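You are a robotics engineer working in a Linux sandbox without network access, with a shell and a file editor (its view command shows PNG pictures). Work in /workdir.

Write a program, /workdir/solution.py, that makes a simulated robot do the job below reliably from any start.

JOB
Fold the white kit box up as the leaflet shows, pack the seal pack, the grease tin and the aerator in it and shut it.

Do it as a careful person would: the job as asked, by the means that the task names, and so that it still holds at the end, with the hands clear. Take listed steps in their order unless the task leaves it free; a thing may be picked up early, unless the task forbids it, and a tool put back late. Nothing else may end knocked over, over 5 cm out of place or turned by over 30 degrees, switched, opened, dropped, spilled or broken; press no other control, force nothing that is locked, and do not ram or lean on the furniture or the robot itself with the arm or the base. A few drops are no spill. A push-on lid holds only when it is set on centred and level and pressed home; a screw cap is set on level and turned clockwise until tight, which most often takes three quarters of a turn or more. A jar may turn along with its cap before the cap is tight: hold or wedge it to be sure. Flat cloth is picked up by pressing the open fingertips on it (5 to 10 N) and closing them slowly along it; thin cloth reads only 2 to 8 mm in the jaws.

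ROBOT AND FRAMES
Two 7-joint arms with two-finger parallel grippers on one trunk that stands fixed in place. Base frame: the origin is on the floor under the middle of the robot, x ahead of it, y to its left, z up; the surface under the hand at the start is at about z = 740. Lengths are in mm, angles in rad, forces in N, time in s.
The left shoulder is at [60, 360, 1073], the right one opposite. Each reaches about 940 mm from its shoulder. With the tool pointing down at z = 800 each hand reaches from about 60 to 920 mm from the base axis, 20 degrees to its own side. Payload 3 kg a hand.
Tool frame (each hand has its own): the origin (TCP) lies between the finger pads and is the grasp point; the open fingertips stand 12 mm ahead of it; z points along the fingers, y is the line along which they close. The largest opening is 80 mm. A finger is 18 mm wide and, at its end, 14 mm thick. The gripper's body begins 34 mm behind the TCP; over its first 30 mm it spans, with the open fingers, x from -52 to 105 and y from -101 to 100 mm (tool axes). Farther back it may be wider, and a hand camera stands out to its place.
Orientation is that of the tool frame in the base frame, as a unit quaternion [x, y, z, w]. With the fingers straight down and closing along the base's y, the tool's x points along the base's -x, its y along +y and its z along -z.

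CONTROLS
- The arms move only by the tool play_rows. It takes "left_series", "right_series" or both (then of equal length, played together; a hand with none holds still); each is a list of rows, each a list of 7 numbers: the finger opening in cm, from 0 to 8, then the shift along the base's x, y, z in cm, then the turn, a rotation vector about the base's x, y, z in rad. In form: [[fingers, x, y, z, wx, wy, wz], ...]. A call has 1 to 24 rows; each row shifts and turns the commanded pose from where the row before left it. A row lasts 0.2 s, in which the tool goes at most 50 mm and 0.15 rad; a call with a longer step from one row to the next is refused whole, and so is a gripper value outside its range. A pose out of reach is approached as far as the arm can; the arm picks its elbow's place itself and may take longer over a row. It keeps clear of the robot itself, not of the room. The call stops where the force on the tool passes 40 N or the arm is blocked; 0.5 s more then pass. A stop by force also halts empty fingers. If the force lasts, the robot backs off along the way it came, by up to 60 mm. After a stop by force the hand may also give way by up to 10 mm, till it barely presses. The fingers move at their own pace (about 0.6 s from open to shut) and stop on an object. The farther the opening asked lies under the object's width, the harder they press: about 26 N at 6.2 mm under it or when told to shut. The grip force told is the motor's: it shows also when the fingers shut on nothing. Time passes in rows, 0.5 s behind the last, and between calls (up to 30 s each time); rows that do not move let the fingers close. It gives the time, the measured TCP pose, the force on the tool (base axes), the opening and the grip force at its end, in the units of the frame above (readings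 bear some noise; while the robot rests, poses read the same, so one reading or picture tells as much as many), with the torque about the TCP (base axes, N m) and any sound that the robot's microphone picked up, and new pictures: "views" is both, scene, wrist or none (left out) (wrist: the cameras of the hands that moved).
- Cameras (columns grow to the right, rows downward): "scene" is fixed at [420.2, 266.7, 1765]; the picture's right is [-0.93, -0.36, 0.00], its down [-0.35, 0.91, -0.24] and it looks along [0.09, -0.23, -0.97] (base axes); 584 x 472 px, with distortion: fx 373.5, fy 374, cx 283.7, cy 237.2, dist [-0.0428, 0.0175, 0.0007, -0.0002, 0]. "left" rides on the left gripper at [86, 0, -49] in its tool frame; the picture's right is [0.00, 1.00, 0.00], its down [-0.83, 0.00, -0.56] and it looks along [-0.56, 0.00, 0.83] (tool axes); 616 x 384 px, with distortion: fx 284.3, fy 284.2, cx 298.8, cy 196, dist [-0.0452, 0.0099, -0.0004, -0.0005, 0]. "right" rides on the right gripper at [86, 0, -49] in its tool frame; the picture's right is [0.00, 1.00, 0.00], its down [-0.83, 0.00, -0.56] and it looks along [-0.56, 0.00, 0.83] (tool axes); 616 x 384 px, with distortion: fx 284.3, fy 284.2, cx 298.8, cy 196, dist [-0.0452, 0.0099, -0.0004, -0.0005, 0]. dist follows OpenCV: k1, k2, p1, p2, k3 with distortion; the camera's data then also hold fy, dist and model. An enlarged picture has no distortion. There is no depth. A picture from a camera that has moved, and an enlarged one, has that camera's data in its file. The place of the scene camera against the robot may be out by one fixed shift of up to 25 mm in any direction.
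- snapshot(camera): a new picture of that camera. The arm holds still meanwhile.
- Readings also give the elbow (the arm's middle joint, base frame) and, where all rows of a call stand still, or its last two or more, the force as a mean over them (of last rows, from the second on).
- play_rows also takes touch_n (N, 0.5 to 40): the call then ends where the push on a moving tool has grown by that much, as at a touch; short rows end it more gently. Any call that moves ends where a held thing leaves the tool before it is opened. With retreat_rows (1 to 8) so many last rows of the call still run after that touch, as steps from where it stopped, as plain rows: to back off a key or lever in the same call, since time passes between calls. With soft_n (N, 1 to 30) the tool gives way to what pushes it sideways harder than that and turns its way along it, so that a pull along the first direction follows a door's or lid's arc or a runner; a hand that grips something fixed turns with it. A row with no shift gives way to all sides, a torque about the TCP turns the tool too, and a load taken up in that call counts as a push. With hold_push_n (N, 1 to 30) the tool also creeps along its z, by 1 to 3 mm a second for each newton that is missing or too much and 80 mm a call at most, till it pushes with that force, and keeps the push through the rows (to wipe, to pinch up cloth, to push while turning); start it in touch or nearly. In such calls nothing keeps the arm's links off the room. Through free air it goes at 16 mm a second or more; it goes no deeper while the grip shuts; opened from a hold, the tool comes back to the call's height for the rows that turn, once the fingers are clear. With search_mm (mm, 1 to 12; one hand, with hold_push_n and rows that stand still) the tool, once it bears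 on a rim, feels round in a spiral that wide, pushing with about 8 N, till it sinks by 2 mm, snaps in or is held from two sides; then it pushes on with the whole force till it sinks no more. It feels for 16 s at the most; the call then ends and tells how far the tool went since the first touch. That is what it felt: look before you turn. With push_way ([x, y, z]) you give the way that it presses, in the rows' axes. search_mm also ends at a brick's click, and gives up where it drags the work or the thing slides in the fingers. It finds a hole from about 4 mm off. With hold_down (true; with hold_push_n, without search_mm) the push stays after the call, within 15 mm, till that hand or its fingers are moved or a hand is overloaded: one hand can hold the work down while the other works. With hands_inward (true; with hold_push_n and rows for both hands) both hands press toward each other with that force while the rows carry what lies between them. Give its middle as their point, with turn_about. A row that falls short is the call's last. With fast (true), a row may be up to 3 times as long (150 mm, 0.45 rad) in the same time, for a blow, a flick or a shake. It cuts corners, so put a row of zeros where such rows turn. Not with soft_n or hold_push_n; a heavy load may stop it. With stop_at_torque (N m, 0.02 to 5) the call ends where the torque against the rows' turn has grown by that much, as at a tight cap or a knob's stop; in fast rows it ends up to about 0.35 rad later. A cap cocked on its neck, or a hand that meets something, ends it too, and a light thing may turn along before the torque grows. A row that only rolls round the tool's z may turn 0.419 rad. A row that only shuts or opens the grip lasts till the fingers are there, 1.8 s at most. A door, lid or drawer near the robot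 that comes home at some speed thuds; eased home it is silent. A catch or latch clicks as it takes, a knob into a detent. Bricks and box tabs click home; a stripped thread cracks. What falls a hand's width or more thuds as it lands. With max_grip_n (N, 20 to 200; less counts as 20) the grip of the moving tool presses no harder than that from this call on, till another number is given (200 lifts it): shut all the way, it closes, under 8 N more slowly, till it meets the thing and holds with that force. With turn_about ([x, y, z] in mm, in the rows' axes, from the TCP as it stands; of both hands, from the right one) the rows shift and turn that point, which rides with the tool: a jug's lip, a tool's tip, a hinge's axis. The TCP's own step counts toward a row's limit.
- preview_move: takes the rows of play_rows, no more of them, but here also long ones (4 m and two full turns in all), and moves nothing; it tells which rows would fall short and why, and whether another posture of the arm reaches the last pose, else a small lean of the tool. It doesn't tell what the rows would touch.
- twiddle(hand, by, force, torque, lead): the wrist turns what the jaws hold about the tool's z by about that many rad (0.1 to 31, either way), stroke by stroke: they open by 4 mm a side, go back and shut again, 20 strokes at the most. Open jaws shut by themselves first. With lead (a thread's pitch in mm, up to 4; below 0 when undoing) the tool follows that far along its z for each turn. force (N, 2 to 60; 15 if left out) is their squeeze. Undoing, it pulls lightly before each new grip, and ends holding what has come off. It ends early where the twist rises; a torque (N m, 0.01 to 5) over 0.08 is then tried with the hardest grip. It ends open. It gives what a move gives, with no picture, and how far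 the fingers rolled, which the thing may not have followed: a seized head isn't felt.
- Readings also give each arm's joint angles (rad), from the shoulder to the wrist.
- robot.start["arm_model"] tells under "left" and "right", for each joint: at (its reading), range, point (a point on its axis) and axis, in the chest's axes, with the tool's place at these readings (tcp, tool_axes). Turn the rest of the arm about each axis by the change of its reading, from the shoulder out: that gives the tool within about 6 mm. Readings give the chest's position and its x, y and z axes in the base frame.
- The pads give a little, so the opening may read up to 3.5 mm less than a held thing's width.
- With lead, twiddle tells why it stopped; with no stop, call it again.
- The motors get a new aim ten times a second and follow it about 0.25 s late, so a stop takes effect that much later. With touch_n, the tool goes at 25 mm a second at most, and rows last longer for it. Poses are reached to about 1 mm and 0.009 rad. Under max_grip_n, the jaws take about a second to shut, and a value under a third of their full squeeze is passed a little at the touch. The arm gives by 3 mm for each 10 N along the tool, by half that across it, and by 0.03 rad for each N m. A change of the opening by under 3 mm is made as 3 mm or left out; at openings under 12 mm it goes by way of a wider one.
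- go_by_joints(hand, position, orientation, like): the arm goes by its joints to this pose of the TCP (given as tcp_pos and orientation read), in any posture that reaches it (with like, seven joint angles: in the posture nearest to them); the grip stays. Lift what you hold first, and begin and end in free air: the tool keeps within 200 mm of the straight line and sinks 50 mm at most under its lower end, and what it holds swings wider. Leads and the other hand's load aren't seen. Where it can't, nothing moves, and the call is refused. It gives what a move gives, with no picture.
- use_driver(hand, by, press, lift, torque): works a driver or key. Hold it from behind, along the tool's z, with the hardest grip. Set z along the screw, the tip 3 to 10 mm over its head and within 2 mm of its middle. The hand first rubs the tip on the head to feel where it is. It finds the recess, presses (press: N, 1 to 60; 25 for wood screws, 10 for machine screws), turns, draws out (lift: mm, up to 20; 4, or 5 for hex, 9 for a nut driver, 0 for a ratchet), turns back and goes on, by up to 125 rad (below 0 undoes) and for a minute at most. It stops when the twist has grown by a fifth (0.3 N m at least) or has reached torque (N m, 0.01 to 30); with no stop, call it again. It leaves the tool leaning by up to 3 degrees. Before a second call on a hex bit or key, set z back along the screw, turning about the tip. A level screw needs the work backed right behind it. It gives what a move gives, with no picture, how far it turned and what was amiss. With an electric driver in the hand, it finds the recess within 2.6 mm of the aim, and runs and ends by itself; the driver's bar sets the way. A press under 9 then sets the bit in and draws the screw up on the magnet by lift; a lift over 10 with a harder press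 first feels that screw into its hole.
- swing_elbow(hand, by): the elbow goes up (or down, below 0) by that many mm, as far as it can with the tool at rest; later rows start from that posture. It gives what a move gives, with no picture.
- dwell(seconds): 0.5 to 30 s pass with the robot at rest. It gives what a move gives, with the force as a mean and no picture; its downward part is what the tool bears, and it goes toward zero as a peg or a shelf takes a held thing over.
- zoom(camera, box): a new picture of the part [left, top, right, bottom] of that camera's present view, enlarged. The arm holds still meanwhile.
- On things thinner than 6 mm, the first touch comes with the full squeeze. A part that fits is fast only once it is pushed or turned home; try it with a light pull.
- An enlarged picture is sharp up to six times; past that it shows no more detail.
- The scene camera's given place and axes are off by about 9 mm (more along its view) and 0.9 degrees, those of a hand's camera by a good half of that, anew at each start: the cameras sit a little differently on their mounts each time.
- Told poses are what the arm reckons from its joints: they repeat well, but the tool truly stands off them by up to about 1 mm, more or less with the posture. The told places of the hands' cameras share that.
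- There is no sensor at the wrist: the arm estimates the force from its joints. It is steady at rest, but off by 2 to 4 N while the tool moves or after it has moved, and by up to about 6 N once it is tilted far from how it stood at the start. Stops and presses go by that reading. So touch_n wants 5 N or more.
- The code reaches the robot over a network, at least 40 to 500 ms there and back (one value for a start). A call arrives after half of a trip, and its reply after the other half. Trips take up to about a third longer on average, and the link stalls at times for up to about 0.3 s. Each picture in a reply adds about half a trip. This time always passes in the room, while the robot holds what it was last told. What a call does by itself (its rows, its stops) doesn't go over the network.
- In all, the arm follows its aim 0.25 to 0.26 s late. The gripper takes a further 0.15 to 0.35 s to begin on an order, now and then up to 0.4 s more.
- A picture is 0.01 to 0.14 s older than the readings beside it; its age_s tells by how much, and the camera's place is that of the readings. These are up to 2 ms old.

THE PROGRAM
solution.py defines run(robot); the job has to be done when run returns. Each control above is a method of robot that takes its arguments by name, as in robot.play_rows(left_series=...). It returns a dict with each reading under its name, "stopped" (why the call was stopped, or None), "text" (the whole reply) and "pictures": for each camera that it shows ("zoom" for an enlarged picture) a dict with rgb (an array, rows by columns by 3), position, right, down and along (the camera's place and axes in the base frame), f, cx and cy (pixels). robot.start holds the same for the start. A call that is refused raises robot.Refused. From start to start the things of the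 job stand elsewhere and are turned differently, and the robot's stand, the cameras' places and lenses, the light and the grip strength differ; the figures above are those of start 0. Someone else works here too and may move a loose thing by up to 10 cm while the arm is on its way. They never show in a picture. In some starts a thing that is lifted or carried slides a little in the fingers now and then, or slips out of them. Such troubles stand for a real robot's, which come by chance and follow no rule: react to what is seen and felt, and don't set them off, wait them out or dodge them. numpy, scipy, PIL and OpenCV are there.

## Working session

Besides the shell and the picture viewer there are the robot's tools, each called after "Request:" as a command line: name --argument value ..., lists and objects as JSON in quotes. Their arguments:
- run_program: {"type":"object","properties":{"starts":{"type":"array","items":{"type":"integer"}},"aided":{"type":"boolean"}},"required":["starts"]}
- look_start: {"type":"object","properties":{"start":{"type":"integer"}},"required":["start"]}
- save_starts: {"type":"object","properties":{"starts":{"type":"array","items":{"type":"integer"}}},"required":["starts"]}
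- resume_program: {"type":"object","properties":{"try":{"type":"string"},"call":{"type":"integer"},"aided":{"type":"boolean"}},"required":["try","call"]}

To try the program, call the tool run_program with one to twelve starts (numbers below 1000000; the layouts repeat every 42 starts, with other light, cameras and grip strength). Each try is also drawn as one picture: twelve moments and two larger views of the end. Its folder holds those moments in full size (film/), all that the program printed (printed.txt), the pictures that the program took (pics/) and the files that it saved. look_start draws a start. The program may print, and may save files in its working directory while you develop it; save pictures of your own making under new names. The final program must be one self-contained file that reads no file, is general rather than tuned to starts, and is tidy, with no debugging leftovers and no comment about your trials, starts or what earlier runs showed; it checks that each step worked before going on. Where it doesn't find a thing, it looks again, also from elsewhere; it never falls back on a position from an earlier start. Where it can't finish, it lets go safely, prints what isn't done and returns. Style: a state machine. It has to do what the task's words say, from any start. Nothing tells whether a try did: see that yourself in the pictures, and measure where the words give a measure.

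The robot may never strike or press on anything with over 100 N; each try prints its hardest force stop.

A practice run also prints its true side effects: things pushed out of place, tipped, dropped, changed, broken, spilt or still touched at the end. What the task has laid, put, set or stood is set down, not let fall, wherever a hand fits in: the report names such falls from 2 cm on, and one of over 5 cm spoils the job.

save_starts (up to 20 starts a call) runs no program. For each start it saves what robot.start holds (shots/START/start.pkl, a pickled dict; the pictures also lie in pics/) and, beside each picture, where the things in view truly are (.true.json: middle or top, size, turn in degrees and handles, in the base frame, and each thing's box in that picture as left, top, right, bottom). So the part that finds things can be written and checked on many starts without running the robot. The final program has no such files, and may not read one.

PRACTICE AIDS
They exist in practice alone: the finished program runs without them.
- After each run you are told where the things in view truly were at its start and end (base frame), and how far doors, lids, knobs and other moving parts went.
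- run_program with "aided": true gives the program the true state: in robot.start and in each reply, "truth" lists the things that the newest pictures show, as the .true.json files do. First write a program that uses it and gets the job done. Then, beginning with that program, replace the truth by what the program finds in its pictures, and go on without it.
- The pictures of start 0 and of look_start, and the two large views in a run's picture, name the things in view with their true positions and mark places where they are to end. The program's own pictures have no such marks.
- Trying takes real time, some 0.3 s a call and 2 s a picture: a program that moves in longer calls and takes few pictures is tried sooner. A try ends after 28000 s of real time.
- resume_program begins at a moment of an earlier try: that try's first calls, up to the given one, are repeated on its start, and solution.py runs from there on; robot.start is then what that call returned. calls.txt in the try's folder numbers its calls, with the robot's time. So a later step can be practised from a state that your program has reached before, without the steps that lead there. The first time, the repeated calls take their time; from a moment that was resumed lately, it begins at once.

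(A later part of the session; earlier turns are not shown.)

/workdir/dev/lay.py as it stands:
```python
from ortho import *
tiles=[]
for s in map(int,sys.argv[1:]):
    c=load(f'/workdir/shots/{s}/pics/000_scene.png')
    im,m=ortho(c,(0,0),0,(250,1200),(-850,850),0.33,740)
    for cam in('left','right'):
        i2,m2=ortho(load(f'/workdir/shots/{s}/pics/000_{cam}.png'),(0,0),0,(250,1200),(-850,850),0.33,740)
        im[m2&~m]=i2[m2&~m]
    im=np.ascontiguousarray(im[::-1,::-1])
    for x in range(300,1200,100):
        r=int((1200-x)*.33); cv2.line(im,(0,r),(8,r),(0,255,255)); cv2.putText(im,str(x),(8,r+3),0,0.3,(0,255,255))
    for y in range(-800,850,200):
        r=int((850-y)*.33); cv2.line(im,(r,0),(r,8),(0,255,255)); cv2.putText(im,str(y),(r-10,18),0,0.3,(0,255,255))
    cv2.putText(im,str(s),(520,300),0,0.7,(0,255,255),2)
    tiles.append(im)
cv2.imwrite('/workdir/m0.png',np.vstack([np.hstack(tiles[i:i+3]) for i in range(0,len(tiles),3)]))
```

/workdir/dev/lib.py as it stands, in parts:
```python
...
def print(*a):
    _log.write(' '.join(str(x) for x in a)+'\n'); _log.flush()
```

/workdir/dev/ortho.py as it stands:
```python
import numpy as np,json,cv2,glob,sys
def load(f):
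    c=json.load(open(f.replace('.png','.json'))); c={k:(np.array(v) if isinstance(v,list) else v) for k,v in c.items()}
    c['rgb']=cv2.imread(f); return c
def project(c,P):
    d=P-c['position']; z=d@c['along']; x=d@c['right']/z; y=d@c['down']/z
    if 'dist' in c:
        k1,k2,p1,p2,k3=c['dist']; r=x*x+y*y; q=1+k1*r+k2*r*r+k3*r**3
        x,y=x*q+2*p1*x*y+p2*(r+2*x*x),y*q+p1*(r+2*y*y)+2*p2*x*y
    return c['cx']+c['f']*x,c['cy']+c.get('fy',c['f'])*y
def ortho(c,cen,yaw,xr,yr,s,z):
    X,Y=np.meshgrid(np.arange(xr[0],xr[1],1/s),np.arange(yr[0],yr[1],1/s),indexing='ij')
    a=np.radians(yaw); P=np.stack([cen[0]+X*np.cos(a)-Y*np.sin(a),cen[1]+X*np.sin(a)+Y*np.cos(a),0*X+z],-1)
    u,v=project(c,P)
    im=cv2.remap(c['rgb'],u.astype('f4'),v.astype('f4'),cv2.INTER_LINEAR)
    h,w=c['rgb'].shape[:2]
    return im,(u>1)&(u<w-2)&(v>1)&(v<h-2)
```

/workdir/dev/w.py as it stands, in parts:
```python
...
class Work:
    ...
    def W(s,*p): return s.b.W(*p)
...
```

View /workdir/runs/060_start24/film.png

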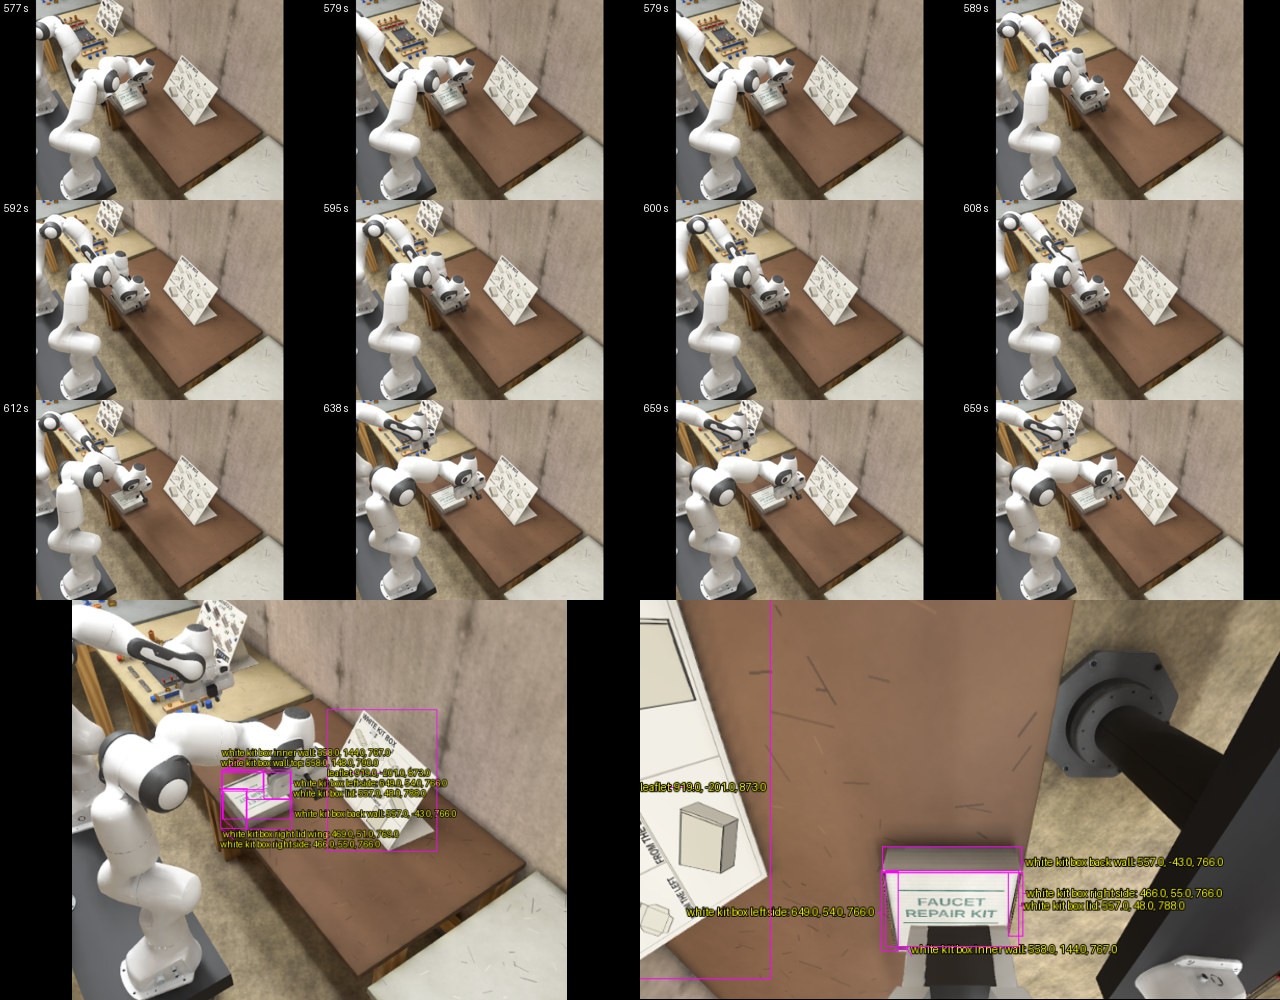

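```bash
cd /workdir/dev; cp w.py w_truth_ok.py; python3 lay.py 0 1 2 4 5 7 8 9 11 12 14 17
```

```text
(no output)
```

View /workdir/m0.png

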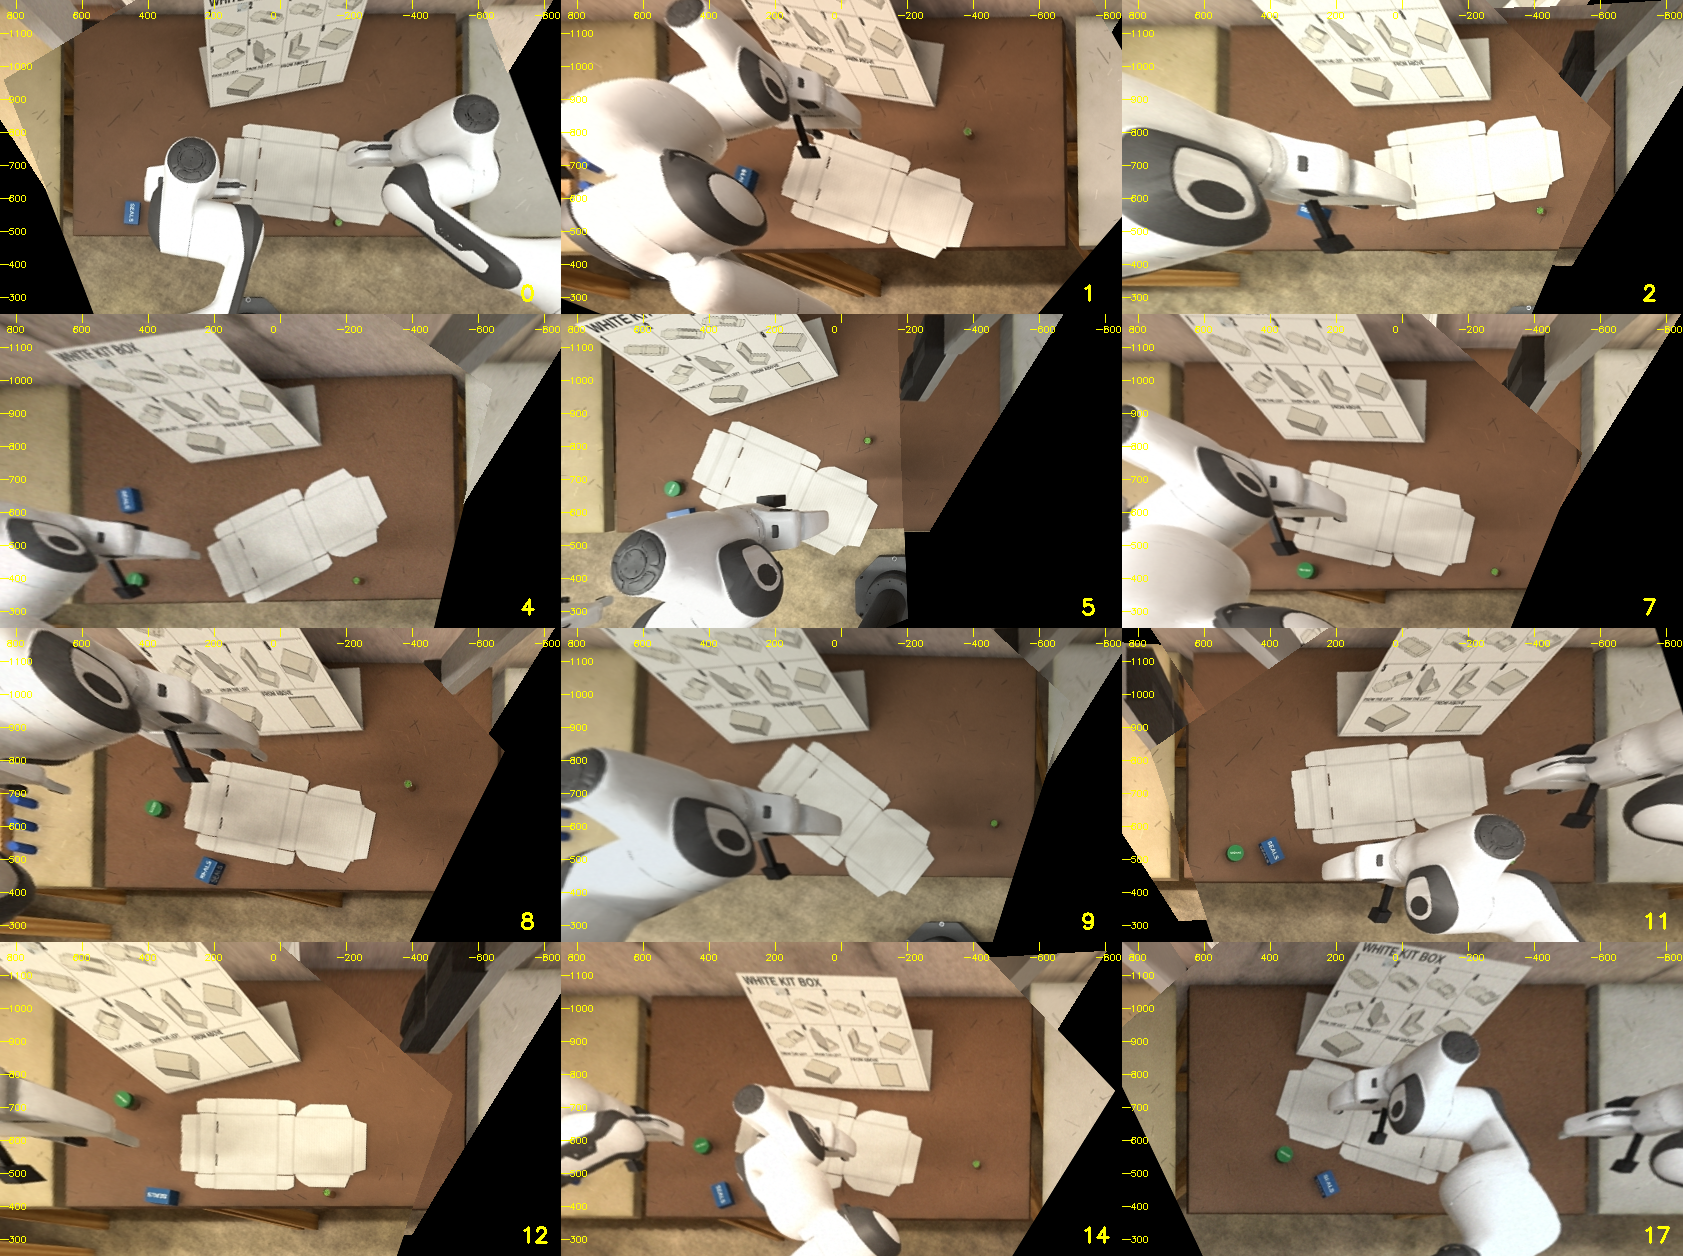

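```bash
cd /workdir/dev; cat > avg.py <<'E'
from ortho import *
S=3; acc=0; wt=0; ref=None
def truth(s):
    T={}
    for cam in('scene','left','right'):
        for t in json.load(open(f'/workdir/shots/{s}/pics/000_{cam}.true.json'))['things']: T[t['name']]=t
    return T
ims=[]
for s in range(42):
    T=truth(s); b=T['white kit box']; c0=np.array(b['centre'][:2]); yaw=b['yaw']
    if 'white kit box lid flap' in T:
        d=np.array(T['white kit box lid flap']['pivot'][:2])-c0; yaw=np.degrees(np.arctan2(d[1],d[0]))-90
    for cam in('left','right'):
        c=load(f'/workdir/shots/{s}/pics/000_{cam}.png')
        im,m=ortho(c,c0,yaw,(-165,165),(-225,395),S,742.8)
        g=im[...,0].astype('f4'); 
        if m.mean()<0.3: continue
        lo,hi=np.percentile(g[m],[15,85]); ims.append((np.clip((g-lo)/(hi-lo+1),-.2,1.2).astype('f4'),m))
ref=sum(g*m for g,m in ims)/np.maximum(sum(m*1. for g,m in ims),1)
for it in range(2):
    acc=0;wt=0;Ws=[]
    r=cv2.resize(ref.astype('f4'),None,fx=1/3,fy=1/3,interpolation=cv2.INTER_AREA)
    for g,m in ims:
        gs=cv2.resize(g,None,fx=1/3,fy=1/3,interpolation=cv2.INTER_AREA); ms=cv2.resize(m.astype('u1'),None,fx=1/3,fy=1/3,interpolation=cv2.INTER_NEAREST)
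        try: cc,W=cv2.findTransformECC(r,gs,np.eye(2,3,dtype='f4'),cv2.MOTION_AFFINE,(3,40,1e-5),cv2.erode(ms,np.ones((9,9),'u1')),5)
        except cv2.error: continue
        if cc<0.9: continue
        Ws.append(W.copy()); W[:,2]*=3
        w=lambda a: cv2.warpAffine(a.astype('f4'),W,g.shape[::-1],flags=cv2.INTER_LINEAR|cv2.WARP_INVERSE_MAP)
        mm=w(cv2.erode(m.astype('u1'),np.ones((9,9),'u1'))); acc=acc+w(g)*mm; wt=wt+mm
    ref=acc/np.maximum(wt,1e-3); print(len(Ws),np.mean(Ws,0))
np.save('/tmp/ref.npy',ref)
o=cv2.cvtColor(np.clip(ref*230,0,255).astype('u1'),cv2.COLOR_GRAY2BGR)
cs,_=cv2.findContours((cv2.GaussianBlur(ref,(0,0),1)>0.5).astype('u1'),cv2.RETR_EXTERNAL,cv2.CHAIN_APPROX_NONE); c=max(cs,key=len)
p=cv2.approxPolyDP(c,2.2,True)[:,0]
print([(round(v/S-165,1),round(u/S-225,1)) for u,v in p.tolist()])
cv2.imwrite('/workdir/m1.png',cv2.resize(o,None,fx=0.8,fy=0.8))
E
python3 avg.py
```

```text
74 [[ 1.0021832  -0.00131054 -0.6942572 ]
 [-0.0014075   0.9995339   0.16094108]]
75 [[ 1.0026706  -0.00182836 -0.5140591 ]
 [-0.00155299  1.0012699  -0.23030701]]
[(-85.0, -196.0), (-69.7, -196.3), (-66.0, -199.0), (-39.0, -199.3), (-36.3, -199.0), (-31.3, -196.0), (31.3, -196.0), (36.0, -199.0), (63.0, -199.0), (68.0, -196.0), (84.3, -195.7), (85.7, -189.7), (88.0, -145.3), (92.3, -142.3), (92.7, -103.0), (91.0, -95.3), (92.7, -92.3), (94.7, -93.3), (95.0, -151.3), (126.0, -151.7), (127.7, -150.3), (136.7, -132.3), (137.0, -93.7), (138.7, -91.3), (139.3, 92.0), (137.3, 96.0), (137.3, 129.7), (127.3, 149.0), (95.7, 149.0), (94.7, 131.7), (95.0, 96.3), (93.0, 94.7), (91.0, 98.3), (91.3, 144.3), (87.7, 147.3), (87.3, 149.0), (88.7, 152.3), (94.7, 153.7), (99.3, 156.3), (110.7, 167.0), (119.0, 179.7), (127.0, 195.7), (127.3, 305.7), (124.7, 307.7), (90.3, 321.0), (88.7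, 322.7), (88.3, 327.7), (83.3, 329.3), (82.0, 331.0), (72.0, 366.0), (70.3, 368.3), (-68.7, 368.3), (-71.0, 366.0), (-81.0, 330.7), (-86.7, 328.0), (-87.7, 322.0), (-125.0, 307.3), (-127.0, 305.0), (-127.0, 195.7), (-119.3, 180.3), (-110.3, 166.7), (-101.3, 157.7), (-94.7, 153.7), (-88.3, 152.0), (-87.0, 150.3), (-87.0, 148.0), (-91.0, 145.3), (-91.7, 143.0), (-91.3, 97.3), (-92.7, 95.3), (-94.7, 96.3), (-95.0, 147.3), (-96.0, 149.0), (-127.3, 149.3), (-137.7, 129.7), (-137.3, 97.0), (-139.3, 92.3), (-140.0, 58.7), (-139.7, -90.0), (-137.7, -95.0), (-138.3, -129.0), (-137.7, -133.0), (-129.0, -150.3), (-127.0, -151.7), (-97.3, -151.7), (-95.7, -149.7), (-94.3, -141.3), (-89.0, -145.0), (-86.3, -194.7)]
```

View /workdir/m1.png

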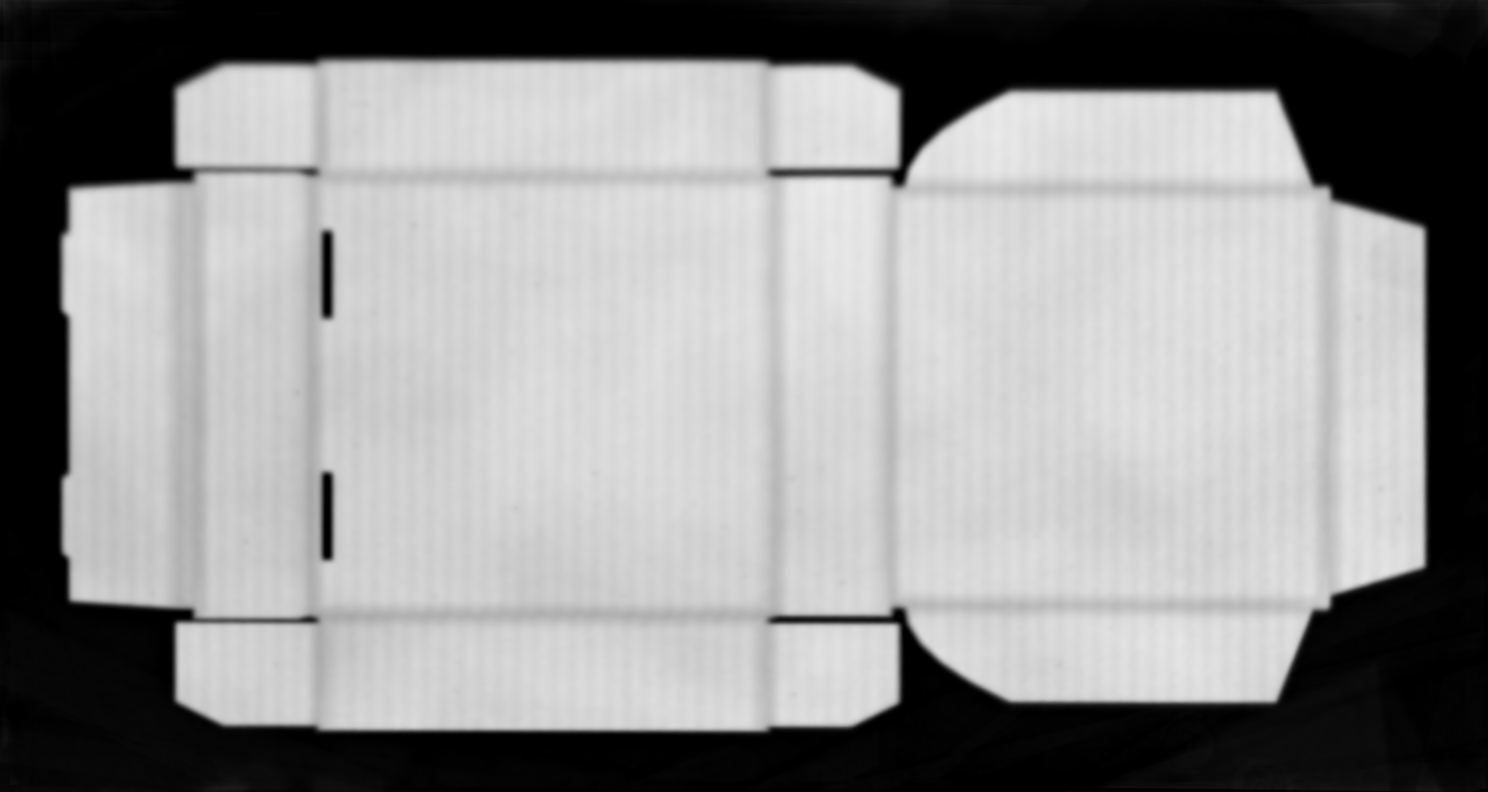

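```bash
cd /workdir/dev; cat > col.py <<'E'
from ortho import *
def truth(s):
    T={}
    for cam in('scene','left','right'):
        for t in json.load(open(f'/workdir/shots/{s}/pics/000_{cam}.true.json'))['things']: T[t['name']]=t
    return T
np.set_printoptions(precision=2,suppress=True,linewidth=200)
tb=[];cd=[];tiles={n:[] for n in('seal pack','grease tin','aerator')}
for s in range(42):
    T=truth(s); b=T['white kit box']
    for cam in('left','right'):
        c=load(f'/workdir/shots/{s}/pics/000_{cam}.png')
        im,m=ortho(c,b['centre'],b['yaw'],(-80,80),(-80,300),0.5,742.8)
        if m.mean()>0.3: cd.append(np.median(im[m],0)[::-1])
        im,m=ortho(c,b['centre'],0,(-60,140),(-480,480),0.5,740); p=im[m][:,::-1].astype(float); p=p[p[:,1]<0.82*p[:,0]]
        if len(p)>500: tb.append(np.median(p,0))
        for n in tiles:
            if n not in T: continue
            im,m=ortho(c,T[n]['centre'],0,(-50,50),(-50,50),1,760)
            if m.all(): tiles[n].append(im)
for n,a in(('table',tb),('card',cd)):
    a=np.array(a,float); print(n,len(a),'R',np.percentile(a[:,0],[0,5,50,95,100]),'G/R',np.percentile(a[:,1]/a[:,0],[0,5,50,95,100]),'B/R',np.percentile(a[:,2]/a[:,0],[0,5,50,95,100]))
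rows=[]
for n,t in tiles.items():
    print(n,len(t)); t=(t+[t[0]*0]*30)[:30]; rows+=[np.hstack(t[:15]),np.hstack(t[15:])]
cv2.imwrite('/workdir/m1.png',np.vstack(rows))
E
python3 col.py; cat /workdir/shots/0/pics/000_left.json | head -c 900; python3 -c "
import pickle; s=pickle.load(open('/workdir/shots/0/start.pkl','rb')); print(s.keys()); print({k:(v if k!='rgb' else v.shape) for k,v in s['pictures']['left'].items()})"
```

```text
table 84 R [ 94.  104.3 130.5 158.  169. ] G/R [0.62 0.67 0.7  0.74 0.78] B/R [0.43 0.44 0.49 0.56 0.61]
card 83 R [174.  202.1 229.  255.  255. ] G/R [0.87 0.91 0.96 1.   1.03] B/R [0.74 0.8  0.87 0.98 1.  ]
seal pack 32
grease tin 41
aerator 24
{"position": [475.4, 273.5, 1093.1], "right": [0.0017, 1.0, -0.0001], "down": [0.8261, -0.0013, 0.5635], "along": [0.5635, -0.001, -0.8261], "f": 284.3, "cx": 298.8, "cy": 196.0, "fy": 284.2, "dist": [-0.0452, 0.0099, -0.0004, -0.0005, 0], "model": "radial", "age_s": 0.035}dict_keys(['stopped', 'text', 'clock', 'left_tcp_pos', 'left_orientation', 'left_contact_force', 'left_torque', 'left_finger_gap', 'left_finger_force', 'left_joint angles', 'left_elbow', 'right_tcp_pos', 'right_orientation', 'right_contact_force', 'right_torque', 'right_finger_gap', 'right_finger_force', 'right_joint angles', 'right_elbow', 'chest position', 'chest axes', 'pictures', 'arm_model'])
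{'position': array([ 475.4,  273.5, 1093.1]), 'right': array([ 1.7e-03,  1.0e+00, -1.0e-04]), 'down': array([ 0.8261, -0.0013,  0.5635]), 'along': array([ 0.5635, -0.001 , -0.8261]), 'f': 284.3, 'cx': 298.8, 'cy': 196.0, 'fy': 284.2, 'dist': array([-0.0452,  0.0099, -0.0004, -0.0005,  0.    ]), 'model': 'radial', 'age_s': 0.035, 'rgb': (384, 616, 3)}
```

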